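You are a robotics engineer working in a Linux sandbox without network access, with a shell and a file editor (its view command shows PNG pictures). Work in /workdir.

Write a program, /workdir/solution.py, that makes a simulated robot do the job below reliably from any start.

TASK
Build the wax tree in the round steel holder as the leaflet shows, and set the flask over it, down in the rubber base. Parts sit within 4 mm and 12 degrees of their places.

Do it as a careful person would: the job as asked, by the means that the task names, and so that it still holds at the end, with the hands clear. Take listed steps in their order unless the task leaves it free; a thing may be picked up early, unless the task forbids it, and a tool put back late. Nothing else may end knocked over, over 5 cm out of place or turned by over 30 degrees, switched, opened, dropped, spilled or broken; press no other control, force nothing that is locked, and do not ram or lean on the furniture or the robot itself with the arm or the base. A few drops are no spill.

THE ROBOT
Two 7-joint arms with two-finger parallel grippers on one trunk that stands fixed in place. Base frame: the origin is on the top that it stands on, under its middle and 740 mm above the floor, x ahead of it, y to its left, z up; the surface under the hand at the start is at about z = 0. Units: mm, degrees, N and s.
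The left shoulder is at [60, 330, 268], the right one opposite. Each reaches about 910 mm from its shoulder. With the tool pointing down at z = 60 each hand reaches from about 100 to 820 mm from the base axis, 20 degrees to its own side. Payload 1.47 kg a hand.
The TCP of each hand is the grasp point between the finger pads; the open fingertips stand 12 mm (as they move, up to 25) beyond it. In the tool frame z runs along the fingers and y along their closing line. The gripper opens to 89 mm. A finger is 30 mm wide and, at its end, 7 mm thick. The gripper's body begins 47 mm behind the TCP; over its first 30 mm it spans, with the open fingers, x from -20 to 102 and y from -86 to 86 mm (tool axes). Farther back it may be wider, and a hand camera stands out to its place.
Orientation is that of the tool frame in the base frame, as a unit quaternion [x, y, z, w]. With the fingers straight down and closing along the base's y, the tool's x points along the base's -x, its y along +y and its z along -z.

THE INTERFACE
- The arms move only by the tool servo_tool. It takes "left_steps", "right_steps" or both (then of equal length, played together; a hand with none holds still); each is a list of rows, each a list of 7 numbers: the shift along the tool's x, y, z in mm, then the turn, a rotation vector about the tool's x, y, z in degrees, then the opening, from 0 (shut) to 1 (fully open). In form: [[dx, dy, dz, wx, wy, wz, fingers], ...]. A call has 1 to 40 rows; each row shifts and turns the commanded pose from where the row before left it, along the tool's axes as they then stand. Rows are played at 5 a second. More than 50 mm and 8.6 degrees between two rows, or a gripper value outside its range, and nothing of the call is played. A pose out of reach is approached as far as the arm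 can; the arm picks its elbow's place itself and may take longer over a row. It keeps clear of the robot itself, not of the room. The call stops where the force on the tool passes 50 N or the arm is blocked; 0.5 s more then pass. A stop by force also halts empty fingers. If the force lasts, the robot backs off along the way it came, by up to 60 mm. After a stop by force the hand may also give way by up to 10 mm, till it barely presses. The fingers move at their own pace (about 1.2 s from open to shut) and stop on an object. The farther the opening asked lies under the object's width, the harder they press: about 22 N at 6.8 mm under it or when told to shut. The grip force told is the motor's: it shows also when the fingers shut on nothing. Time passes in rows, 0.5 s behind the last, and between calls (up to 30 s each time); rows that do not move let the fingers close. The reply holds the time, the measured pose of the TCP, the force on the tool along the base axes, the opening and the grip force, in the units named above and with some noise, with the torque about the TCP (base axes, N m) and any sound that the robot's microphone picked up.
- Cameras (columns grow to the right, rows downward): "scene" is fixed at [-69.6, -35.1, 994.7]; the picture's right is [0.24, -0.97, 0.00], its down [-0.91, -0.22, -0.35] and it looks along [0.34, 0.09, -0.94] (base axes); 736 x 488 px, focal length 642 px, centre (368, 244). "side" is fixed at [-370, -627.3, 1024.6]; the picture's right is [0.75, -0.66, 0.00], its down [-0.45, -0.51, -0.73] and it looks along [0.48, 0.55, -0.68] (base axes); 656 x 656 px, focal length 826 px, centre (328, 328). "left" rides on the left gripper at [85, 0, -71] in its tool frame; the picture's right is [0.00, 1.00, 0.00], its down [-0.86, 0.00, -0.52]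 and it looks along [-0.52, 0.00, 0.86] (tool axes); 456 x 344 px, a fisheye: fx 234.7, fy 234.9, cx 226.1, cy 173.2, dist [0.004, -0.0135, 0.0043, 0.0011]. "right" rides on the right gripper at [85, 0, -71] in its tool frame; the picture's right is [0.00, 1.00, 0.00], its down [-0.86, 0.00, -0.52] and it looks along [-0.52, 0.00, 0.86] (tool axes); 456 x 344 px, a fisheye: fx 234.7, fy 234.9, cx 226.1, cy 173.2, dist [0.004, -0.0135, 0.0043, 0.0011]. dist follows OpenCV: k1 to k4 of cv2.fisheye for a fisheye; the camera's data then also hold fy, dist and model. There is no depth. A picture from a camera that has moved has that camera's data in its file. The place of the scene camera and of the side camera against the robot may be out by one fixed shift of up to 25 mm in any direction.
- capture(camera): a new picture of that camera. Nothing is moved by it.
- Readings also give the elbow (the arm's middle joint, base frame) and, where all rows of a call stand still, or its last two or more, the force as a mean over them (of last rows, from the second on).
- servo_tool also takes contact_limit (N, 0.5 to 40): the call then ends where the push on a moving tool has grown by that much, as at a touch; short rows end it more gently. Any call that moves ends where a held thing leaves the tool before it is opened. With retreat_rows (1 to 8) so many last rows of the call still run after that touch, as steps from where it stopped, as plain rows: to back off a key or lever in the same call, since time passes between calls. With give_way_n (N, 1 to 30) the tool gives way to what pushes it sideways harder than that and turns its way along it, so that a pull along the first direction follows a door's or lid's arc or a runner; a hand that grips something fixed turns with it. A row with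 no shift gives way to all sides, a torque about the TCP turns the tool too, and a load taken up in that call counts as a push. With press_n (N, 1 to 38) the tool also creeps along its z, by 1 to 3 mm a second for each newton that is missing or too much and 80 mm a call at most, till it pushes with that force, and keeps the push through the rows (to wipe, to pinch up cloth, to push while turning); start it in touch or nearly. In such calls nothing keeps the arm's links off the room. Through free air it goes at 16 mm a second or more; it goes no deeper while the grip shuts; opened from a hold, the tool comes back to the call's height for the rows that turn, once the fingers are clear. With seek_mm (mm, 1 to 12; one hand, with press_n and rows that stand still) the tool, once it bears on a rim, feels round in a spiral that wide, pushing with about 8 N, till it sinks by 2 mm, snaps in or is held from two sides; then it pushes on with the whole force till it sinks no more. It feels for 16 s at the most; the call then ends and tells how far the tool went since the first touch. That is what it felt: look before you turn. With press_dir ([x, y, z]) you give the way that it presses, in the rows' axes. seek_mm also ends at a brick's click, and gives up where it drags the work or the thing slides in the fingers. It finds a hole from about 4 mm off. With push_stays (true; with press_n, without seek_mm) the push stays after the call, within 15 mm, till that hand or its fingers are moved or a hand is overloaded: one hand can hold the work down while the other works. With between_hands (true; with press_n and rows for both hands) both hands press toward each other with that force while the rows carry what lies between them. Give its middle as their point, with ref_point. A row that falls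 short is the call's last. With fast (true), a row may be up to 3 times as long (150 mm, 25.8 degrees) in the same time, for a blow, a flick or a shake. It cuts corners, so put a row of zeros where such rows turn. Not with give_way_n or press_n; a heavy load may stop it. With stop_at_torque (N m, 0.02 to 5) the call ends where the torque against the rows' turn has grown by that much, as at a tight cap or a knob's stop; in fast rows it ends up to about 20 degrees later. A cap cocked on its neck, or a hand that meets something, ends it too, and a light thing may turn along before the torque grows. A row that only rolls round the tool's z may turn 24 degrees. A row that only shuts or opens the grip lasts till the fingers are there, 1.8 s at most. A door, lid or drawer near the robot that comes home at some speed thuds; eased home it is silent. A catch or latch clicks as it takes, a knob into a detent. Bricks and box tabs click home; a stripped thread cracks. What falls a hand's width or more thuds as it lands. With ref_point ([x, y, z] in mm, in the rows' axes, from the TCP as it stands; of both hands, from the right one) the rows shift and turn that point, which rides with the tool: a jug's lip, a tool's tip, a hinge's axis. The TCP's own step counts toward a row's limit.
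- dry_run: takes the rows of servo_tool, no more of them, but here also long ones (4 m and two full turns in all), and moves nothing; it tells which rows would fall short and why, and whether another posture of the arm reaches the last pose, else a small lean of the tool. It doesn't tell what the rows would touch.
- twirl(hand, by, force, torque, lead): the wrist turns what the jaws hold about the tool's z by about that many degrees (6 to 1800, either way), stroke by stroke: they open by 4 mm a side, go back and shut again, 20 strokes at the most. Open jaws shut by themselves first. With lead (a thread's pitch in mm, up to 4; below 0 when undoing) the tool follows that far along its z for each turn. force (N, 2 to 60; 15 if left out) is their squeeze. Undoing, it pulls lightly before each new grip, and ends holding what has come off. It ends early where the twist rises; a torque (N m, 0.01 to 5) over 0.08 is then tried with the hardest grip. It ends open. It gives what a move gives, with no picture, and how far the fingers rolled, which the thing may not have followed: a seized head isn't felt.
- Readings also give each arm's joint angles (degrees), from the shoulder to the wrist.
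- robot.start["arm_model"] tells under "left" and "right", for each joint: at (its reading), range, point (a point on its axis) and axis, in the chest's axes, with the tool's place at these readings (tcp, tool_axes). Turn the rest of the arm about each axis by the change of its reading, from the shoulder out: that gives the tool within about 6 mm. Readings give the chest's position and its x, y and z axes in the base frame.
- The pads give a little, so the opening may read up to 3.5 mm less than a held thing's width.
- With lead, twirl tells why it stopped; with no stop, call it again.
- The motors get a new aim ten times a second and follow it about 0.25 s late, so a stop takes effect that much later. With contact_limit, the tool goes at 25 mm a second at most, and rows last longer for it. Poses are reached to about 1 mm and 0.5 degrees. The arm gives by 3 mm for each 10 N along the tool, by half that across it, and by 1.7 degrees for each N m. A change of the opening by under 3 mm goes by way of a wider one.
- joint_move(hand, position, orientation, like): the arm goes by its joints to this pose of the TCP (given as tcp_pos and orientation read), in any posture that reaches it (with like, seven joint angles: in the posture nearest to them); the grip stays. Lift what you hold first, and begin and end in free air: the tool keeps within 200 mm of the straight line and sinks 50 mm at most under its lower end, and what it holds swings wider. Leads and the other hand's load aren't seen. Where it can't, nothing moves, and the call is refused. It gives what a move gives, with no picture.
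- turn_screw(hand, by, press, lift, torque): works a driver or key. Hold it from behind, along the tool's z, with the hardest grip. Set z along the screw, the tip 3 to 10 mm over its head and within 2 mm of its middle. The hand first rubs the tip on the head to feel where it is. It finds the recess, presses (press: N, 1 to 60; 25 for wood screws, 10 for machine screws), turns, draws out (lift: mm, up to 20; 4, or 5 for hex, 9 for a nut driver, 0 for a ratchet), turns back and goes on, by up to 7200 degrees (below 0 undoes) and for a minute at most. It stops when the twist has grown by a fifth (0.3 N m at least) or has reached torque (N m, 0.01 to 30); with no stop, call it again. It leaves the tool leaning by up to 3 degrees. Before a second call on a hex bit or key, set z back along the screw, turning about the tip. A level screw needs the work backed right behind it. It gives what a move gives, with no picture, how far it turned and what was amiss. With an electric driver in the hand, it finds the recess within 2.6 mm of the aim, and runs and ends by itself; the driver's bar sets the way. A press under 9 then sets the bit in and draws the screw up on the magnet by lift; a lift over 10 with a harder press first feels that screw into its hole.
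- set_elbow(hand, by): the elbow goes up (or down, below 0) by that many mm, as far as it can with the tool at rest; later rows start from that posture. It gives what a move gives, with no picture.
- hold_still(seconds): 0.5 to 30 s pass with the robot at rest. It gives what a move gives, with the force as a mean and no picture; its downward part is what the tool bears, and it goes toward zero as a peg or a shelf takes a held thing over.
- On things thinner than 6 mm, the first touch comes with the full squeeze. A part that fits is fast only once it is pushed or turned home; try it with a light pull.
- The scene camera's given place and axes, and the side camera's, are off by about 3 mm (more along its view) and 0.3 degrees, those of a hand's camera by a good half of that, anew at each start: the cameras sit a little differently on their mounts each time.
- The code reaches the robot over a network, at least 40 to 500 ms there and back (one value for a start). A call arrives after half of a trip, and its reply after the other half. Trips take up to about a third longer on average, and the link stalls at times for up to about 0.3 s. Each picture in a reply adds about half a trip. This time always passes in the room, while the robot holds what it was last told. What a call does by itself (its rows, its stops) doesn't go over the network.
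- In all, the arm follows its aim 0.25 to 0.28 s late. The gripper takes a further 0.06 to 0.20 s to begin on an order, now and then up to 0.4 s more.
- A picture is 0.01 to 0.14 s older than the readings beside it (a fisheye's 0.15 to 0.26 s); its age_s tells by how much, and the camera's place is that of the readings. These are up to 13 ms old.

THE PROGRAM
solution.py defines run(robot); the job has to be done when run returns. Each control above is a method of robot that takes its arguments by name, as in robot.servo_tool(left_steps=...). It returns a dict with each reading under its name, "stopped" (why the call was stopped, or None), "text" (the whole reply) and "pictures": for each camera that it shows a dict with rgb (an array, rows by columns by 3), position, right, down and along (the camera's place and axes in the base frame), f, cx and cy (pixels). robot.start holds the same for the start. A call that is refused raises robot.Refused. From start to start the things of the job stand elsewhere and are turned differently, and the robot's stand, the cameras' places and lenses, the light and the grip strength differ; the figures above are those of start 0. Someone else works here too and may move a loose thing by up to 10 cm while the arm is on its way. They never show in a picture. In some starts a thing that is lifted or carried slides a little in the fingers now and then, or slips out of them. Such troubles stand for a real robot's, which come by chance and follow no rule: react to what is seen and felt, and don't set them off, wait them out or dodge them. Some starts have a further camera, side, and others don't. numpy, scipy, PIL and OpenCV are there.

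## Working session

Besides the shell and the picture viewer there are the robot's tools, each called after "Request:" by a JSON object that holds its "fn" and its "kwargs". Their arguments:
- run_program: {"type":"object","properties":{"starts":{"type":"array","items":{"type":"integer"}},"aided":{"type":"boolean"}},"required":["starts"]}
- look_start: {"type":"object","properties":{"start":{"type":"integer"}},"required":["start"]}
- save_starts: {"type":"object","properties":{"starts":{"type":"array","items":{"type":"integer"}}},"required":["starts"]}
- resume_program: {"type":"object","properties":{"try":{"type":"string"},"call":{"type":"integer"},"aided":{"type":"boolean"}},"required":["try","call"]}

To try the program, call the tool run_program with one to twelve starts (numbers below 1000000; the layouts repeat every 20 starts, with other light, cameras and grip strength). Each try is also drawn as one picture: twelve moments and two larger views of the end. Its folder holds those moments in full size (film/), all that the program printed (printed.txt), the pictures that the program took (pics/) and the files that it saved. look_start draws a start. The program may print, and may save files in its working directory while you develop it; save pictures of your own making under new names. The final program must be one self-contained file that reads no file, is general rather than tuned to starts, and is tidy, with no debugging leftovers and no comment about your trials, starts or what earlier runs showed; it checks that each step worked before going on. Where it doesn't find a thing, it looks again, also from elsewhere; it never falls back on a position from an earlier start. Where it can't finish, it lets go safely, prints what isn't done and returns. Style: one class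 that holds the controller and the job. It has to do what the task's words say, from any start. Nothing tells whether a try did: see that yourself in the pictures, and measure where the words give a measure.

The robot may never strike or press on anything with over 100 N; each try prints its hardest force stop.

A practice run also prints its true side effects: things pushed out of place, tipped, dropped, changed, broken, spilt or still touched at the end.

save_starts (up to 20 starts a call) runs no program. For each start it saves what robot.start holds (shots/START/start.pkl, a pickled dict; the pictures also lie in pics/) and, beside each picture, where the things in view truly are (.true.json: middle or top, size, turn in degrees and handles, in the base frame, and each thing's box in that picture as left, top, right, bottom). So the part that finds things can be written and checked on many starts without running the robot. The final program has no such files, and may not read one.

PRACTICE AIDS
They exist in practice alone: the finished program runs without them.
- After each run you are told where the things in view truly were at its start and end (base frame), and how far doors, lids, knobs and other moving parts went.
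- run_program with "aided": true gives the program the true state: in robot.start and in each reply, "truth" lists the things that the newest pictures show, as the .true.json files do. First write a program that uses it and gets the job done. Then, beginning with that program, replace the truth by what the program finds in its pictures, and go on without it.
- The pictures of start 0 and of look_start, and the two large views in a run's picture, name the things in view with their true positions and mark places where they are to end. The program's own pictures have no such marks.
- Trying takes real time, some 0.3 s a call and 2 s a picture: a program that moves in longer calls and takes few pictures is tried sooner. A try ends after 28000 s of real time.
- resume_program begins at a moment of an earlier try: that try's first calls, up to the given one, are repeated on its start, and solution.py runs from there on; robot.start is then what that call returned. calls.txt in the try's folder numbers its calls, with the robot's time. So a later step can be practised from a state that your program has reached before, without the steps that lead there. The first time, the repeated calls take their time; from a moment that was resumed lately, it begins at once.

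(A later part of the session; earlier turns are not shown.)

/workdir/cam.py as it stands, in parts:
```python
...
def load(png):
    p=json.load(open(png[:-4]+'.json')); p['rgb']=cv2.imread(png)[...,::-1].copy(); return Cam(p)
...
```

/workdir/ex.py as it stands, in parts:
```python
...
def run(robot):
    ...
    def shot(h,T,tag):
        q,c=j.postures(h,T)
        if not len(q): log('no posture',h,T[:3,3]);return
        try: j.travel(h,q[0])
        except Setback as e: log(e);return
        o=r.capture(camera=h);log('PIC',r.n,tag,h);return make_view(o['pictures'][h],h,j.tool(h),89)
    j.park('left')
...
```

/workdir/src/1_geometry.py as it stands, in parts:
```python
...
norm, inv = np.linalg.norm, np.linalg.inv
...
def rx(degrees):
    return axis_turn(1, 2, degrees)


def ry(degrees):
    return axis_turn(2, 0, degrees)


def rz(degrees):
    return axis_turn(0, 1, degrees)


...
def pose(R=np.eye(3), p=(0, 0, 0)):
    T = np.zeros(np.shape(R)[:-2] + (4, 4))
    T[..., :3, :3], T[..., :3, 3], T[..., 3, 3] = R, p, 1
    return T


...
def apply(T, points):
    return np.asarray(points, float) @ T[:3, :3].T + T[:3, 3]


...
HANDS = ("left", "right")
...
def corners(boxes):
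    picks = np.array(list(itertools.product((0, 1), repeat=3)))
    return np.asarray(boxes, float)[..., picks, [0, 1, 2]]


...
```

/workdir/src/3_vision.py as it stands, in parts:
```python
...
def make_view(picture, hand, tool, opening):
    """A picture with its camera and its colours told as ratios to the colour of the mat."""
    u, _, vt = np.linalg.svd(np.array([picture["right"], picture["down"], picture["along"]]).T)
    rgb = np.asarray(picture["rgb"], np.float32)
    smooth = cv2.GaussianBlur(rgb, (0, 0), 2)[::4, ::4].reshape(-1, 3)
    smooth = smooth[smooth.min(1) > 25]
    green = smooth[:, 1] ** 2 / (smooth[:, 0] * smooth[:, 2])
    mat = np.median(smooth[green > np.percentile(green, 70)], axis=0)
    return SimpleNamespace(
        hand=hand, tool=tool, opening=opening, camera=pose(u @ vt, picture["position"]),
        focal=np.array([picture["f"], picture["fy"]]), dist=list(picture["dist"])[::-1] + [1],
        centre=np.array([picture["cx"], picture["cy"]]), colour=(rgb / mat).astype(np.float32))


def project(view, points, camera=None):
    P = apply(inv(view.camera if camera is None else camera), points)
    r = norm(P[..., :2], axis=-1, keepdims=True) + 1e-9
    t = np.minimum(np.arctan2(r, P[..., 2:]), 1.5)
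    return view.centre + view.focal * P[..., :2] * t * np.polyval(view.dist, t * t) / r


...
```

Request:
{"fn": "run_program", "kwargs": {"starts": [12,13,14,15,16,17,18,19], "aided": true}}

```text
start 12: the program ran to its end; ended at 70 s after 45 calls; force stops 0; side effects: none; picture: runs/009_start12/film.png
truly, at the start (base frame, mm): rubber sprue base middle [438.0, -201.0, 10.0], turned -84.0 degrees; short wax trunk middle [472.0, 149.0, 14.0], turned 174.0 degrees; wax runner middle [264.0, -112.0, 9.0], turned 174.0 degrees; green signet pattern middle [432.0, 319.0, 4.0], turned 81.0 degrees; green signet pattern middle [371.0, 89.0, 11.0], turned 138.0 degrees; green signet pattern middle [465.0, 193.0, 4.0], turned 73.0 degrees; green signet pattern middle [120.0, 16.0, 4.0], turned 174.0 degrees; green signet pattern middle [416.0, -110.0, 4.0], turned -130.0 degrees; long wax trunk middle [446.0, 7.0, 23.0], turned 140.0 degrees; wax runner middle [135.0, -187.0, 9.0], turned -57.0 degrees; blue band pattern middle [302.0, 254.0, 25.0], turned -37.0 degrees; blue band pattern middle [278.0, 222.0, 25.0], turned -37.0 degrees; blue band pattern middle [254.0, 190.0, 25.0], turned -37.0 degrees; blue band pattern middle [230.0, 158.0, 25.0], turned -37.0 degrees; blue band pattern middle [206.0, 126.0, 25.0], turned -37.0 degrees; purple heart pattern middle [363.0, 321.0, 18.0], turned -107.0 degrees
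truly, at the end (base frame, mm): rubber sprue base middle [438.0, -201.0, 10.0], turned -84.0 degrees; short wax trunk middle [472.0, 149.0, 14.0], turned 174.0 degrees; wax runner middle [264.0, -112.0, 9.0], turned 174.0 degrees; green signet pattern middle [432.0, 319.0, 4.0], turned 81.0 degrees; green signet pattern middle [371.0, 89.0, 11.0], turned 138.0 degrees; green signet pattern middle [465.0, 193.0, 4.0], turned 73.0 degrees; green signet pattern middle [120.0, 16.0, 4.0], turned 174.0 degrees; green signet pattern middle [416.0, -110.0, 4.0], turned -130.0 degrees; long wax trunk middle [446.0, 7.0, 23.0], turned 140.0 degrees; wax runner middle [135.0, -187.0, 9.0], turned -57.0 degrees; blue band pattern middle [302.0, 254.0, 25.0], turned -37.0 degrees; blue band pattern middle [278.0, 222.0, 25.0], turned -37.0 degrees; blue band pattern middle [254.0, 190.0, 25.0], turned -37.0 degrees; blue band pattern middle [230.0, 158.0, 25.0], turned -37.0 degrees; blue band pattern middle [206.0, 126.0, 25.0], turned -37.0 degrees; purple heart pattern middle [363.0, 321.0, 18.0], turned -107.0 degrees

start 13: the program ran to its end; ended at 78 s after 45 calls; force stops 0; side effects: none; picture: runs/009_start13/film.png
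truly, at the start (base frame, mm): rubber sprue base middle [368.0, -240.0, 10.0], turned -69.0 degrees; short wax trunk middle [401.0, 207.0, 14.0], turned -92.0 degrees; wax runner middle [118.0, 20.0, 9.0], turned 117.0 degrees; green signet pattern middle [193.0, 53.0, 4.0], turned 142.0 degrees; green signet pattern middle [291.0, 24.0, 8.0], turned 63.0 degrees; green signet pattern middle [227.0, -115.0, 4.0], turned -20.0 degrees; green signet pattern middle [340.0, 30.0, 8.0], turned 40.0 degrees; green signet pattern middle [171.0, -146.0, 4.0], turned -70.0 degrees; long wax trunk middle [78.0, 241.0, 23.0], turned 56.0 degrees; wax runner middle [229.0, -224.0, 9.0], turned 19.0 degrees; blue band pattern middle [246.0, 299.0, 25.0], turned 0.0 degrees; blue band pattern middle [245.0, 259.0, 25.0], turned 0.0 degrees; blue band pattern middle [245.0, 219.0, 25.0], turned 0.0 degrees; blue band pattern middle [245.0, 179.0, 25.0], turned 0.0 degrees; blue band pattern middle [245.0, 139.0, 25.0], turned 0.0 degrees; purple heart pattern middle [442.0, 102.0, 18.0], turned 133.0 degrees
truly, at the end (base frame, mm): rubber sprue base middle [368.0, -240.0, 10.0], turned -69.0 degrees; short wax trunk middle [401.0, 207.0, 14.0], turned -92.0 degrees; wax runner middle [118.0, 20.0, 9.0], turned 117.0 degrees; green signet pattern middle [193.0, 53.0, 4.0], turned 142.0 degrees; green signet pattern middle [291.0, 24.0, 8.0], turned 63.0 degrees; green signet pattern middle [227.0, -115.0, 4.0], turned -20.0 degrees; green signet pattern middle [340.0, 30.0, 8.0], turned 40.0 degrees; green signet pattern middle [171.0, -146.0, 4.0], turned -70.0 degrees; long wax trunk middle [78.0, 241.0, 23.0], turned 56.0 degrees; wax runner middle [229.0, -224.0,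 9.0], turned 19.0 degrees; blue band pattern middle [246.0, 299.0, 25.0], turned 0.0 degrees; blue band pattern middle [245.0, 259.0, 25.0], turned 0.0 degrees; blue band pattern middle [245.0, 219.0, 25.0], turned 0.0 degrees; blue band pattern middle [245.0, 179.0, 25.0], turned 0.0 degrees; blue band pattern middle [245.0, 139.0, 25.0], turned 0.0 degrees; purple heart pattern middle [442.0, 102.0, 18.0], turned 133.0 degrees

start 14: the program ran to its end; ended at 71 s after 45 calls; force stops 0; side effects: none; picture: runs/009_start14/film.png
truly, at the start (base frame, mm): rubber sprue base middle [492.0, -322.0, 10.0], turned 8.0 degrees; short wax trunk middle [127.0, -74.0, 14.0], turned -51.0 degrees; wax runner middle [442.0, -164.0, 9.0], turned 82.0 degrees; green signet pattern middle [210.0, 43.0, 4.0], turned 4.0 degrees; green signet pattern middle [251.0, 7.0, 4.0], turned 133.0 degrees; green signet pattern middle [172.0, -175.0, 4.0], turned 21.0 degrees; green signet pattern middle [459.0, 43.0, 4.0], turned 60.0 degrees; green signet pattern middle [502.0, -104.0, 4.0], turned -109.0 degrees; long wax trunk middle [448.0, 183.0, 23.0], turned -72.0 degrees; wax runner middle [262.0, -254.0, 9.0], turned -170.0 degrees; blue band pattern middle [299.0, 265.0, 25.0], turned 8.0 degrees; blue band pattern middle [305.0, 225.0, 25.0], turned 8.0 degrees; blue band pattern middle [310.0, 186.0, 25.0], turned 8.0 degrees; blue band pattern middle [316.0, 146.0, 25.0], turned 8.0 degrees; blue band pattern middle [322.0, 107.0, 25.0], turned 8.0 degrees; purple heart pattern middle [172.0, 92.0, 18.0], turned 25.0 degrees
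truly, at the end (base frame, mm): rubber sprue base middle [492.0, -322.0, 10.0], turned 8.0 degrees; short wax trunk middle [127.0, -74.0, 14.0], turned -51.0 degrees; wax runner middle [442.0, -164.0, 9.0], turned 82.0 degrees; green signet pattern middle [210.0, 43.0, 4.0], turned 4.0 degrees; green signet pattern middle [251.0, 7.0, 4.0], turned 133.0 degrees; green signet pattern middle [172.0, -175.0, 4.0], turned 21.0 degrees; green signet pattern middle [459.0, 43.0, 4.0], turned 60.0 degrees; green signet pattern middle [502.0, -104.0, 4.0], turned -109.0 degrees; long wax trunk middle [448.0, 183.0, 23.0], turned -72.0 degrees; wax runner middle [262.0, -254.0, 9.0], turned -170.0 degrees; blue band pattern middle [299.0, 265.0, 25.0], turned 8.0 degrees; blue band pattern middle [305.0, 225.0, 25.0], turned 8.0 degrees; blue band pattern middle [310.0, 186.0, 25.0], turned 8.0 degrees; blue band pattern middle [316.0, 146.0, 25.0], turned 8.0 degrees; blue band pattern middle [322.0, 107.0, 25.0], turned 8.0 degrees; purple heart pattern middle [172.0, 92.0, 18.0], turned 25.0 degrees

start 15: the program ran to its end; ended at 56 s after 45 calls; force stops 0; side effects: none; picture: runs/009_start15/film.png
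truly, at the start (base frame, mm): rubber sprue base middle [362.0, -267.0, 10.0], turned 59.0 degrees; short wax trunk middle [261.0, -171.0, 14.0], turned -90.0 degrees; wax runner middle [195.0, -220.0, 9.0], turned 172.0 degrees; green signet pattern middle [421.0, 230.0, 4.0], turned 160.0 degrees; green signet pattern middle [426.0, 179.0, 4.0], turned -24.0 degrees; green signet pattern middle [134.0, -95.0, 4.0], turned 116.0 degrees; green signet pattern middle [343.0, -136.0, 4.0], turned 134.0 degrees; green signet pattern middle [424.0, -37.0, 4.0], turned -91.0 degrees; long wax trunk middle [331.0, 261.0, 23.0], turned 136.0 degrees; wax runner middle [128.0, 6.0, 9.0], turned -7.0 degrees; blue band pattern middle [193.0, 261.0, 25.0], turned 10.0 degrees; blue band pattern middle [200.0, 222.0, 25.0], turned 10.0 degrees; blue band pattern middle [207.0, 183.0, 25.0], turned 10.0 degrees; blue band pattern middle [215.0, 143.0, 25.0], turned 10.0 degrees; blue band pattern middle [222.0, 104.0, 25.0], turned 10.0 degrees; purple heart pattern middle [255.0, 334.0, 18.0], turned 28.0 degrees
truly, at the end (base frame, mm): rubber sprue base middle [362.0, -267.0, 10.0], turned 59.0 degrees; short wax trunk middle [261.0, -171.0, 14.0], turned -90.0 degrees; wax runner middle [195.0, -220.0, 9.0], turned 172.0 degrees; green signet pattern middle [421.0, 230.0, 4.0], turned 160.0 degrees; green signet pattern middle [426.0, 179.0, 4.0], turned -24.0 degrees; green signet pattern middle [134.0, -95.0, 4.0], turned 116.0 degrees; green signet pattern middle [343.0, -136.0, 4.0], turned 134.0 degrees; green signet pattern middle [424.0, -37.0, 4.0], turned -91.0 degrees; long wax trunk middle [331.0, 261.0, 23.0], turned 136.0 degrees; wax runner middle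 [128.0, 6.0, 9.0], turned -7.0 degrees; blue band pattern middle [193.0, 261.0, 25.0], turned 10.0 degrees; blue band pattern middle [200.0, 222.0, 25.0], turned 10.0 degrees; blue band pattern middle [207.0, 183.0, 25.0], turned 10.0 degrees; blue band pattern middle [215.0, 143.0, 25.0], turned 10.0 degrees; blue band pattern middle [222.0, 104.0, 25.0], turned 10.0 degrees; purple heart pattern middle [255.0, 334.0, 18.0], turned 28.0 degrees

start 16: the program ran to its end; ended at 58 s after 45 calls; force stops 0; side effects: none; picture: runs/009_start16/film.png
truly, at the start (base frame, mm): rubber sprue base middle [382.0, -247.0, 10.0], turned -75.0 degrees; short wax trunk middle [179.0, -31.0, 14.0], turned -105.0 degrees; wax runner middle [242.0, -243.0, 9.0], turned 142.0 degrees; green signet pattern middle [293.0, 15.0, 6.0], turned -162.0 degrees; green signet pattern middle [296.0, 359.0, 4.0], turned -130.0 degrees; green signet pattern middle [174.0, 276.0, 4.0], turned 158.0 degrees; green signet pattern middle [154.0, 195.0, 4.0], turned -134.0 degrees; green signet pattern middle [478.0, 242.0, 4.0], turned 45.0 degrees; long wax trunk middle [259.0, 292.0, 23.0], turned 118.0 degrees; wax runner middle [103.0, -158.0, 9.0], turned 85.0 degrees; blue band pattern middle [252.0, 215.0, 25.0], turned 0.0 degrees; blue band pattern middle [252.0, 175.0, 25.0], turned 0.0 degrees; blue band pattern middle [252.0, 135.0, 25.0], turned 0.0 degrees; blue band pattern middle [252.0, 95.0, 25.0], turned 0.0 degrees; blue band pattern middle [252.0, 55.0, 25.0], turned 0.0 degrees; purple heart pattern middle [408.0, 85.0, 18.0], turned 71.0 degrees
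truly, at the end (base frame, mm): rubber sprue base middle [382.0, -247.0, 10.0], turned -75.0 degrees; short wax trunk middle [179.0, -31.0, 14.0], turned -105.0 degrees; wax runner middle [242.0, -243.0, 9.0], turned 142.0 degrees; green signet pattern middle [293.0, 15.0, 6.0], turned -162.0 degrees; green signet pattern middle [296.0, 359.0, 4.0], turned -130.0 degrees; green signet pattern middle [174.0, 276.0, 4.0], turned 158.0 degrees; green signet pattern middle [154.0, 195.0, 4.0], turned -134.0 degrees; green signet pattern middle [478.0, 242.0, 4.0], turned 45.0 degrees; long wax trunk middle [259.0, 292.0, 23.0], turned 118.0 degrees; wax runner middle [103.0, -158.0, 9.0], turned 85.0 degrees; blue band pattern middle [252.0, 215.0, 25.0], turned 0.0 degrees; blue band pattern middle [252.0, 175.0, 25.0], turned 0.0 degrees; blue band pattern middle [252.0, 135.0, 25.0], turned 0.0 degrees; blue band pattern middle [252.0, 95.0, 25.0], turned 0.0 degrees; blue band pattern middle [252.0, 55.0, 25.0], turned 0.0 degrees; purple heart pattern middle [408.0, 85.0, 18.0], turned 71.0 degrees

start 17: the program ran to its end; ended at 60 s after 45 calls; force stops 0; side effects: none; picture: runs/009_start17/film.png
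truly, at the start (base frame, mm): rubber sprue base middle [495.0, -221.0, 10.0], turned 83.0 degrees; short wax trunk middle [172.0, 170.0, 14.0], turned 97.0 degrees; wax runner middle [288.0, -231.0, 9.0], turned -70.0 degrees; green signet pattern middle [481.0, 155.0, 4.0], turned -55.0 degrees; green signet pattern middle [189.0, 104.0, 4.0], turned -16.0 degrees; green signet pattern middle [166.0, 304.0, 4.0], turned 26.0 degrees; green signet pattern middle [312.0, -17.0, 13.0], turned -5.0 degrees; green signet pattern middle [200.0, -176.0, 4.0], turned -136.0 degrees; long wax trunk middle [249.0, 6.0, 23.0], turned -71.0 degrees; wax runner middle [180.0, -34.0, 9.0], turned 157.0 degrees; blue band pattern middle [312.0, 231.0, 25.0], turned 2.0 degrees; blue band pattern middle [313.0, 191.0, 25.0], turned 2.0 degrees; blue band pattern middle [315.0, 151.0, 25.0], turned 2.0 degrees; blue band pattern middle [316.0, 111.0, 25.0], turned 2.0 degrees; blue band pattern middle [318.0, 71.0, 25.0], turned 2.0 degrees; purple heart pattern middle [290.0, 329.0, 18.0], turned -155.0 degrees
truly, at the end (base frame, mm): rubber sprue base middle [495.0, -221.0, 10.0], turned 83.0 degrees; short wax trunk middle [172.0, 170.0, 14.0], turned 97.0 degrees; wax runner middle [288.0, -231.0, 9.0], turned -70.0 degrees; green signet pattern middle [481.0, 155.0, 4.0], turned -55.0 degrees; green signet pattern middle [189.0, 104.0, 4.0], turned -16.0 degrees; green signet pattern middle [166.0, 304.0, 4.0], turned 26.0 degrees; green signet pattern middle [312.0, -17.0, 13.0], turned -5.0 degrees; green signet pattern middle [200.0, -176.0, 4.0], turned -136.0 degrees; long wax trunk middle [249.0, 6.0, 23.0], turned -71.0 degrees; wax runner middle [180.0,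 -34.0, 9.0], turned 157.0 degrees; blue band pattern middle [312.0, 231.0, 25.0], turned 2.0 degrees; blue band pattern middle [313.0, 191.0, 25.0], turned 2.0 degrees; blue band pattern middle [315.0, 151.0, 25.0], turned 2.0 degrees; blue band pattern middle [316.0, 111.0, 25.0], turned 2.0 degrees; blue band pattern middle [318.0, 71.0, 25.0], turned 2.0 degrees; purple heart pattern middle [290.0, 329.0, 18.0], turned -155.0 degrees

start 18: the program ran to its end; ended at 71 s after 45 calls; force stops 0; side effects: none; picture: runs/009_start18/film.png
truly, at the start (base frame, mm): rubber sprue base middle [438.0, -216.0, 10.0], turned -167.0 degrees; short wax trunk middle [559.0, 229.0, 14.0], turned -166.0 degrees; wax runner middle [307.0, -275.0, 9.0], turned -3.0 degrees; green signet pattern middle [398.0, 4.0, 4.0], turned 99.0 degrees; green signet pattern middle [107.0, 87.0, 13.0], turned -97.0 degrees; green signet pattern middle [462.0, -49.0, 4.0], turned 107.0 degrees; green signet pattern middle [294.0, -46.0, 11.0], turned 30.0 degrees; green signet pattern middle [300.0, 77.0, 4.0], turned -151.0 degrees; long wax trunk middle [250.0, -99.0, 23.0], turned -141.0 degrees; wax runner middle [217.0, -166.0, 9.0], turned 62.0 degrees; blue band pattern middle [193.0, 164.0, 25.0], turned -12.0 degrees; blue band pattern middle [184.0, 124.0, 25.0], turned -12.0 degrees; blue band pattern middle [176.0, 85.0, 25.0], turned -12.0 degrees; blue band pattern middle [167.0, 46.0, 25.0], turned -12.0 degrees; blue band pattern middle [159.0, 7.0, 25.0], turned -12.0 degrees; purple heart pattern middle [282.0, 326.0, 18.0], turned -95.0 degrees
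truly, at the end (base frame, mm): rubber sprue base middle [438.0, -216.0, 10.0], turned -167.0 degrees; short wax trunk middle [559.0, 229.0, 14.0], turned -166.0 degrees; wax runner middle [307.0, -275.0, 9.0], turned -3.0 degrees; green signet pattern middle [398.0, 4.0, 4.0], turned 99.0 degrees; green signet pattern middle [107.0, 87.0, 13.0], turned -97.0 degrees; green signet pattern middle [462.0, -49.0, 4.0], turned 107.0 degrees; green signet pattern middle [294.0, -46.0, 11.0], turned 30.0 degrees; green signet pattern middle [300.0, 77.0, 4.0], turned -151.0 degrees; long wax trunk middle [250.0, -99.0, 23.0], turned -141.0 degrees; wax runner middle [217.0, -166.0, 9.0], turned 62.0 degrees; blue band pattern middle [193.0, 164.0, 25.0], turned -12.0 degrees; blue band pattern middle [184.0, 124.0, 25.0], turned -12.0 degrees; blue band pattern middle [176.0, 85.0, 25.0], turned -12.0 degrees; blue band pattern middle [167.0, 46.0, 25.0], turned -12.0 degrees; blue band pattern middle [159.0, 7.0, 25.0], turned -12.0 degrees; purple heart pattern middle [282.0, 326.0, 18.0], turned -95.0 degrees

start 19: the program ran to its end; ended at 64 s after 45 calls; force stops 0; side effects: none; picture: runs/009_start19/film.png
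truly, at the start (base frame, mm): rubber sprue base middle [261.0, -179.0, 10.0], turned -81.0 degrees; short wax trunk middle [92.0, -101.0, 14.0], turned -112.0 degrees; wax runner middle [377.0, 126.0, 9.0], turned -178.0 degrees; green signet pattern middle [80.0, 72.0, 4.0], turned -146.0 degrees; green signet pattern middle [108.0, 243.0, 4.0], turned -177.0 degrees; green signet pattern middle [309.0, 38.0, 9.0], turned -81.0 degrees; green signet pattern middle [323.0, -75.0, 4.0], turned -81.0 degrees; green signet pattern middle [231.0, 366.0, 4.0], turned -143.0 degrees; long wax trunk middle [250.0, 68.0, 27.0], turned -166.0 degrees; wax runner middle [170.0, -53.0, 9.0], turned 65.0 degrees; blue band pattern middle [225.0, 328.0, 25.0], turned -2.0 degrees; blue band pattern middle [223.0, 288.0, 25.0], turned -2.0 degrees; blue band pattern middle [222.0, 248.0, 25.0], turned -2.0 degrees; blue band pattern middle [220.0, 208.0, 25.0], turned -2.0 degrees; blue band pattern middle [219.0, 168.0, 25.0], turned -2.0 degrees; purple heart pattern middle [381.0, 65.0, 18.0], turned -88.0 degrees
truly, at the end (base frame, mm): rubber sprue base middle [261.0, -179.0, 10.0], turned -81.0 degrees; short wax trunk middle [92.0, -101.0, 14.0], turned -112.0 degrees; wax runner middle [377.0, 126.0, 9.0], turned -178.0 degrees; green signet pattern middle [80.0, 72.0, 4.0], turned -146.0 degrees; green signet pattern middle [108.0, 243.0, 4.0], turned -177.0 degrees; green signet pattern middle [309.0, 38.0, 9.0], turned -81.0 degrees; green signet pattern middle [323.0, -75.0, 4.0], turned -81.0 degrees; green signet pattern middle [231.0, 366.0, 4.0], turned -143.0 degrees; long wax trunk middle [250.0, 68.0, 27.0], turned -166.0 degrees; wax runner middle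 [170.0, -53.0, 9.0], turned 65.0 degrees; blue band pattern middle [225.0, 328.0, 25.0], turned -2.0 degrees; blue band pattern middle [223.0, 288.0, 25.0], turned -2.0 degrees; blue band pattern middle [222.0, 248.0, 25.0], turned -2.0 degrees; blue band pattern middle [220.0, 208.0, 25.0], turned -2.0 degrees; blue band pattern middle [219.0, 168.0, 25.0], turned -2.0 degrees; purple heart pattern middle [381.0, 65.0, 18.0], turned -88.0 degrees
```

View /workdir/v/l.png

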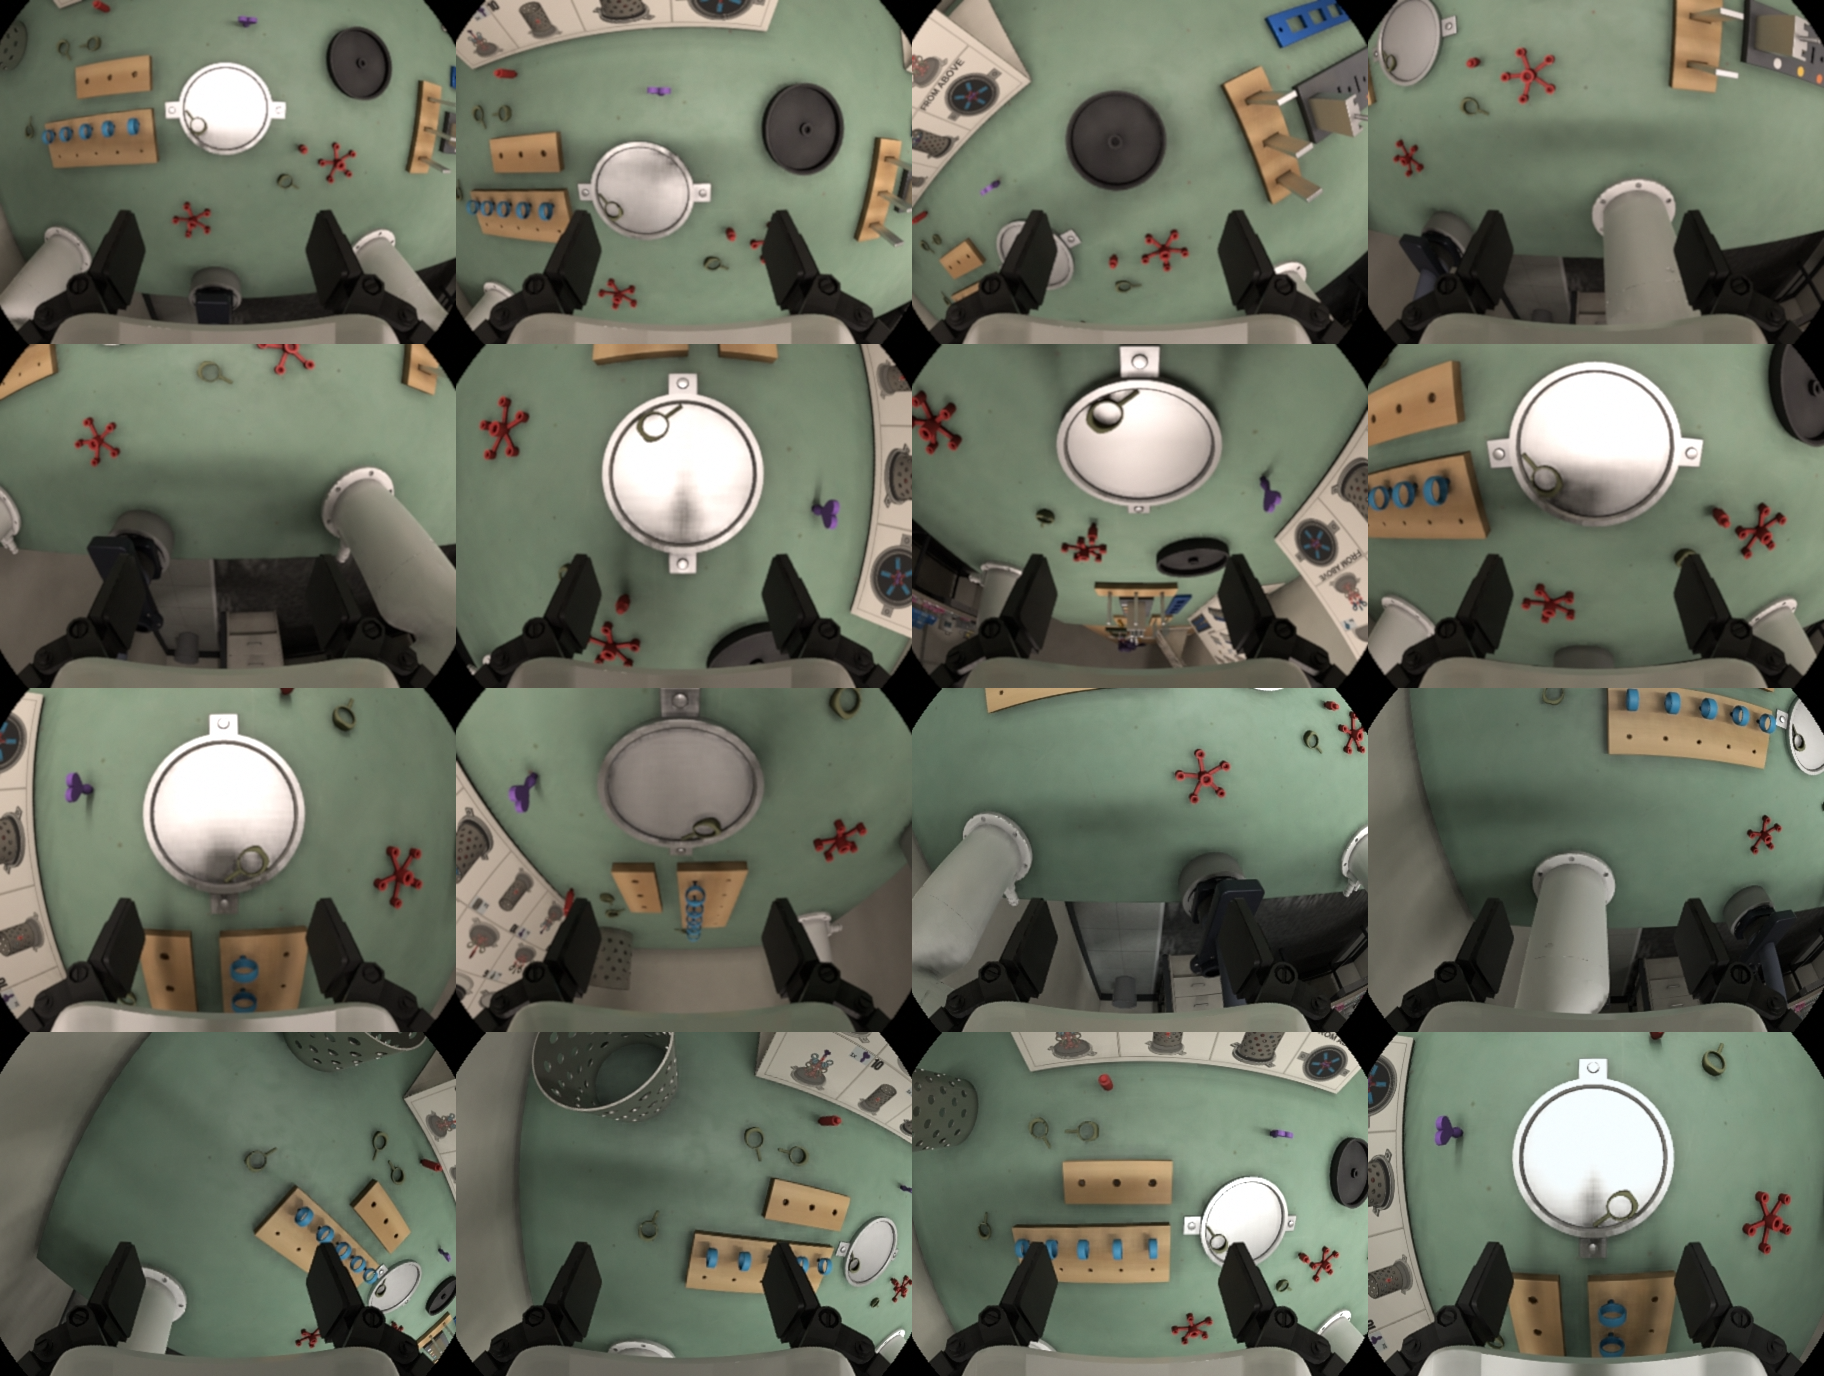

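```bash
cd /workdir && cat > src/2_shapes.py <<'EOF'
# ---------------------------------------------------------------- the things

def circle(r, z, x=0.0, n=24):
    a = np.linspace(0, 2 * np.pi, n, endpoint=False)
    return np.stack([x + r * np.cos(a), r * np.sin(a), np.full(n, z)], 1)


def lathe(profile, x=0.0, n=20):
    return np.concatenate([circle(r, z, x, n) for r, z in profile])


def turned_skin(profile, step, x=0.0):
    """Points on the surface that a profile of (radius, height) sweeps out."""
    rings = []
    for a, b in zip(profile, profile[1:]):
        for r, z in np.linspace(a, b, int(norm(np.subtract(a, b)) / step) + 2):
            rings.append(circle(r, z, x, int(2 * np.pi * r / step) + 1))
    return np.concatenate(rings)


def box_skin(low, high, step):
    """Points on the top and the sides of a box."""
    axes = [np.linspace(a, b, int((b - a) / step) + 2) for a, b in zip(low, high)]
    P = np.stack(np.meshgrid(*axes), -1).reshape(-1, 3)
    return P[(P[:, :2] == low[:2]).any(1) | (P == high).any(1)]


def shape(colour, hulls, skin, middle, period=0, rims=()):
    """A model: convex pieces, surface points, the height of its middle, its turn symmetry."""
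    ends = np.cumsum([0] + [len(piece) for piece in (*hulls, *rims)])
    pieces = [np.arange(a, b) for a, b in zip(ends, ends[1:])]
    points = np.concatenate([*hulls, *rims])
    return SimpleNamespace(
        colour=colour, points=points, hulls=pieces[:len(hulls)], rims=pieces[len(hulls):],
        skin=np.concatenate(skin), middle=middle * Z, period=period,
        size=norm(points - middle * Z, axis=1).max(), height=points[:, 2].max())


def trunk_shape(length):
    pin = [(2.7, 0), (3.5, 0.8), (3.5, length - 0.8), (2.7, length)]
    body = [(5.95, 7.8), (5.95, length - 7.8)]
    skin = turned_skin(pin[:2] + body + pin[2:] + [(0, length)], 2.5)
    return shape("red", [lathe(pin), lathe(body)], [skin], length / 2)


def runner_shape():
    hub, socket = [(7.5, 0), (7.5, 18)], [(5.15, 0), (5.15, 10.6)]
    arm = lathe([(2.85, 5), (2.85, 26)], n=8)[:, ::-1] + 2.45 * Z
    hulls, skin = [lathe(hub)], [turned_skin(hub + [(4, 18)], 3)]
    for R in rz(72 * np.arange(5)):
        hulls += [lathe(socket, SOCKET_CIRCLE) @ R.T, arm @ R.T]
        skin += [turned_skin(socket + [(3, 10.6)], 3, SOCKET_CIRCLE) @ R.T,
                 box_skin((9, -2, 2.5), (23, 2, 5.3), 4) @ R.T]
    return shape("red", hulls, skin, 6, period=72)


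def ring_shape(colour, centre, inner, outer, half_width):
    """A ring in the plane y = 0 on a stem; its measures are given from its top round to the stem."""
    at, cuts = [0, 15, 30, 45, 60, 90, 180], []
    for a in np.linspace(-180, 180, 25):
        r, w = np.interp(abs(a), at, outer), np.interp(abs(a), at, half_width)
        cut = [(0, s * y, z) for s in (1, -1)
               for y, z in ((w - 0.4, inner), (w, (inner + r) / 2), (w - 1.2, r))]
        cuts.append(cut @ ry(a).T + centre * Z)
    stem = [(1.3, 0), (2, 0.7), (2, centre - inner - 0.5)]
    hulls = [np.concatenate(cuts[k:k + 2]) for k in range(24)] + [lathe(stem, n=10)]
    return shape(colour, hulls, cuts + [turned_skin(stem, 2.5)], centre, period=180)


def heart_shape():
    pin, collar = [(2.7, 0), (3.4, 0.7), (3.4, 8)], [(4.9, 7.8), (4.9, 9.3), (3.4, 15)]
    hulls = [lathe(pin), lathe(collar)]
    for side in (1, -1):
        lobe = np.vstack([circle(5.93, 0, 5.9 * side, 16)[:, [0, 2, 1]] + 30.1 * Z,
                          [(2.5, 0, 16), (-2.5, 0, 16)]])
        hulls.append(np.vstack([lobe + 2.9 * Y, lobe - 2.9 * Y]))
    skin = hulls[2:] + [turned_skin(pin + collar, 2.5), box_skin((-6, -2.9, 22), (6, 2.9, 33), 3)]
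    return shape("purple", hulls, skin, 22, period=180)


def rack_shape(x, y):
    box = (-x, -y, 0), (x, y, 14.2)
    return shape("wood", [corners(box)], [box_skin(*box, 3.5)], 14, period=180)


def holder_shape():
    lug = (-11, -83.6, 0), (11, 83.6, 4.6)
    skin = [turned_skin([(63.8, 0), (63.8, 10.1), (58.5, 10.1), (57, 4), (0, 4)], 3),
            box_skin(*lug, 3.5)]
    skin += [turned_skin([(4.5, 7), (0, 7)], 3) + 74 * side * Y for side in (1, -1)]
    return shape("steel", [lathe([(63.8, 0), (63.8, 10.1)], n=72), corners(lug)], skin, 7, 180)


def base_shape():
    profile = [(55.9, 0), (55.9, 19), (51, 19), (51, 5), (8, 5), (8, 16), (4, 16)]
    return shape("black", [lathe(profile[:2], n=72)], [turned_skin(profile, 4)], 10)


def flask_shape():
    wall = [(50, 0), (50, 130)]
    skin = [turned_skin(wall, 5), circle(48, 130, n=60)]
    return shape("grey", [lathe(wall, n=72)], skin, 65, rims=[circle(49, 130, n=72)])


SOCKET_CIRCLE = 29.0
SHAPES = {
    "holder": holder_shape(), "base": base_shape(), "flask": flask_shape(),
    "rack": rack_shape(39.2, 101), "block": rack_shape(24.5, 61),
    "short trunk": trunk_shape(27), "long trunk": trunk_shape(45),
    "runner": runner_shape(), "heart": heart_shape(),
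    "signet": ring_shape("olive", 27, 9.55, [13.3, 13.9, 14.2, 13.5, 12.3, 11.6, 11.25],
                         [5.25, 5.1, 4.8, 4.1, 3.3, 2.5, 2.4]),
    "band": ring_shape("blue", 26.5, 9, [11.6] * 7, [4.4] * 7)}


EOF
cat > data.py <<'EOF'
import glob,pickle,sys,time as _t
exec(''.join(open(f).read() for f in sorted(glob.glob('/workdir/src/[123]_*.py'))))
np.set_printoptions(precision=2,suppress=True,linewidth=200)
CAM=pose(np.array([[0,1,0],[-.857,0,-.515],[-.515,0,.857]]).T,[85,0,-71])
KIND={'rubber sprue base':'base','short wax trunk':'short trunk','long wax trunk':'long trunk','wax runner':'runner','green signet pattern':'signet','blue band pattern':'band','purple heart pattern':'heart'}
def folder(s): return glob.glob('/workdir/runs/00[89]_start%d'%s)[0]
def load_views(s):
    V=[];TT=[]
    for f in sorted(glob.glob(folder(s)+'/cap*.pkl')):
        o=pickle.load(open(f,'rb'))
        for t in o['truth'] or []:
            if not any(u['name']==t['name'] and np.linalg.norm(np.subtract(u['centre'],t['centre']))<3 for u in TT): TT.append(t)
        for h,p in o['pictures'].items():
            if h in HANDS:
                v=make_view(p,h,None,89);v.tool=v.camera@inv(CAM);v.rgb=p['rgb'];V.append(v)
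    return V,TT
def true_pose(t):
    k=KIND[t['name']];c=np.array(t['centre'],float);y=t['yaw'];S=SHAPES[k]
    R=rz(y-90) if k=='runner' else rz(y)
    if k=='signet': R=R@rx(t['tilt'])
    P=S.points@R.T;lo,hi=P.min(0),P.max(0)
    if k=='runner':
        P=S.points@rz(-90).T;return k,pose(R,c-rz(y)@((P.min(0)+P.max(0))/2))
    return k,pose(R,c-R@((S.points.min(0)+S.points.max(0))/2))
def crop(v,P,mm=30,out=260,img=None):
    P=np.array(P,float);e=v.camera[:3,3];w=P-e;d=norm(w);w/=d
    r=v.camera[:3,0];r=r-w*(r@w);r/=norm(r);dn=np.cross(w,r)
    g=(np.arange(out)-out/2+.5)*2*mm/out
    uv=project(v,P+g[None,:,None]*r+g[:,None,None]*dn).astype(np.float32)
    im=cv2.remap(v.rgb[...,::-1].copy() if img is None else img,uv[...,0],uv[...,1],cv2.INTER_CUBIC)
    im=np.clip((im/255.)**.75*255,0,255).astype(np.uint8)
    def pr(Q):
        Q=np.asarray(Q,float)-e;s=d/(Q@w);return np.stack([(Q@r)*s,(Q@dn)*s],-1)*out/2/mm+out/2-.5
    return np.ascontiguousarray(im),pr
def drawn(v,items,out=260,mm=None,at=None):
    S=SHAPES[items[0][0]];im,pr=crop(v,apply(items[0][1],S.middle) if at is None else at,mm or S.size*1.15,out)
    for k,T in items:
        P=outline(v,SHAPES[k],T)[0]
        for u in pr(apply(T,P)): cv2.circle(im,tuple(int(a) for a in np.round(u)),1,(0,255,255),-1)
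    return im
def sheet(ims,n=6,name='/workdir/v/l.png'):
    ims=list(ims)
    while len(ims)%n: ims.append(ims[0]*0)
    cv2.imwrite(name,np.vstack([np.hstack(ims[i:i+n]) for i in range(0,len(ims),n)]))
def label(im,t): cv2.putText(im,t,(3,13),0,.45,(255,255,255),1,cv2.LINE_AA);return im
EOF
python - <<'EOF'
exec(open('/workdir/data.py').read())
o=pickle.load(open(folder(0)+'/cap0003.pkl','rb'));p=o['pictures']['right'];print({k:v for k,v in p.items() if k!='rgb'});print(o.keys(),o['text'][:600]);print(o['truth'][0])
for k,S in SHAPES.items(): print(k,len(S.points),len(S.skin),S.size)
for s in range(20):
    a,b=[pickle.load(open(folder(s)+'/cap%04d.pkl'%n,'rb'))['pictures'].get('right') if glob.glob(folder(s)+'/cap%04d.pkl'%n) else None for n in (21,22)]
    if a is None or b is None: print(s,'-');continue
    A,B=[cv2.cvtColor(x['rgb'],cv2.COLOR_RGB2GRAY).astype(np.float32)[20:200,100:350] for x in(a,b)]
    w,W=cv2.findTransformECC(A,B,np.eye(2,3,dtype=np.float32),cv2.MOTION_TRANSLATION)
    print(s,W[:,2],np.subtract(a['position'],b['position']),a['age_s'],a['rgb'].shape,a['f'],a['cx'],a['cy'],a['dist'])
EOF
```

```text
{'position': array([370.3, -19.3, 330. ]), 'right': array([ 0., -1.,  0.]), 'down': array([-0.93, -0.  ,  0.36]), 'along': array([-0.36, -0.  , -0.93]), 'f': 234.7, 'cx': 226.1, 'cy': 173.2, 'fy': 234.9, 'dist': array([ 0.  , -0.01,  0.  ,  0.  ]), 'model': 'fisheye', 'age_s': 0.172}
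dict_keys(['stopped', 'text', 'taken', 'truth', 'pictures']) taken
{'name': 'rubber sprue base', 'centre': [404.0, -260.0, 10.0], 'size': [112.0, 112.0, 19.0], 'yaw': -164.0, 'tilt': 0, 'foot_top_z': [0.0, 19.0]}
holder 152 3447 84.61063762908302
base 144 1829 56.78741057664102
flask 216 1824 82.00609733428362
rack 8 2226 109.24120101866328
block 8 1076 67.2104902526384
short trunk 120 230 13.76735268670052
long trunk 120 335 22.66142096162551
runner 320 666 34.67308033619165
heart 192 290 22.165062598603235
signet 318 208 27.031278179176063
band 318 208 26.531867631209078
0 [0.18 0.12] [-0.2 -0.1 -0.2] 0.17 (344, 456, 3) 234.7 226.1 173.2 [ 0.   -0.01  0.    0.  ]
1 [0.04 0.13] [ 0.1 -0.1  0.1] 0.178 (344, 456, 3) 234.7 226.1 173.2 [ 0.   -0.01  0.    0.  ]
2 [ 0.17 -0.06] [-0.1  0.   0. ] 0.229 (344, 456, 3) 234.7 226.1 173.2 [ 0.   -0.01  0.    0.  ]
3 [ 0.44 -0.24] [-0.2 -0.2 -0.2] 0.183 (344, 456, 3) 234.7 226.1 173.2 [ 0.   -0.01  0.    0.  ]
4 [-0.29  0.3 ] [-0.4 -0.2 -0.4] 0.225 (344, 456, 3) 234.7 226.1 173.2 [ 0.   -0.01  0.    0.  ]
5 [ 0.44 -0.04] [-0.2 -0.1 -0.2] 0.234 (344, 456, 3) 234.7 226.1 173.2 [ 0.   -0.01  0.    0.  ]
6 [-0.02  0.38] [-0.3 -0.1 -0.2] 0.195 (344, 456, 3) 234.7 226.1 173.2 [ 0.   -0.01  0.    0.  ]
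7 [-0.28  0.4 ] [ 0.   0.  -0.1] 0.2 (344, 456, 3) 234.7 226.1 173.2 [ 0.   -0.01  0.    0.  ]
8 [-0.22 -0.06] [ 0.  -0.2  0. ] 0.193 (344, 456, 3) 234.7 226.1 173.2 [ 0.   -0.01  0.    0.  ]
9 [-0.3  -0.08] [ 0.1 -0.4 -0.1] 0.192 (344, 456, 3) 234.7 226.1 173.2 [ 0.   -0.01  0.    0.  ]
10 [0.05 0.09] [-0.2  0.1  0. ] 0.19 (344, 456, 3) 234.7 226.1 173.2 [ 0.   -0.01  0.    0.  ]
11 [-0.17  0.28] [-0.1 -0.2 -0.2] 0.174 (344, 456, 3) 234.7 226.1 173.2 [ 0.   -0.01  0.    0.  ]
12 [-0.12  0.08] [ 0.1 -0.2 -0.1] 0.204 (344, 456, 3) 234.7 226.1 173.2 [ 0.   -0.01  0.    0.  ]
13 [-0.04  0.06] [0. 0. 0.] 0.233 (344, 456, 3) 234.7 226.1 173.2 [ 0.   -0.01  0.    0.  ]
14 [0.18 0.14] [-0.2 -0.2 -0.2] 0.187 (344, 456, 3) 234.7 226.1 173.2 [ 0.   -0.01  0.    0.  ]
15 [-0.24  0.32] [-0.1 -0.1  0.1] 0.234 (344, 456, 3) 234.7 226.1 173.2 [ 0.   -0.01  0.    0.  ]
16 [0.13 0.04] [-0.3 -0.1 -0.2] 0.191 (344, 456, 3) 234.7 226.1 173.2 [ 0.   -0.01  0.    0.  ]
17 [-0.24  1.04] [ 0.  -0.1 -0.2] 0.214 (344, 456, 3) 234.7 226.1 173.2 [ 0.   -0.01  0.    0.  ]
18 [0.02 0.09] [0.1 0.  0. ] 0.193 (344, 456, 3) 234.7 226.1 173.2 [ 0.   -0.01  0.    0.  ]
19 [-0.01  0.43] [ 0.2 -0.2  0.1] 0.212 (344, 456, 3) 234.7 226.1 173.2 [ 0.   -0.01  0.    0.  ]
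```

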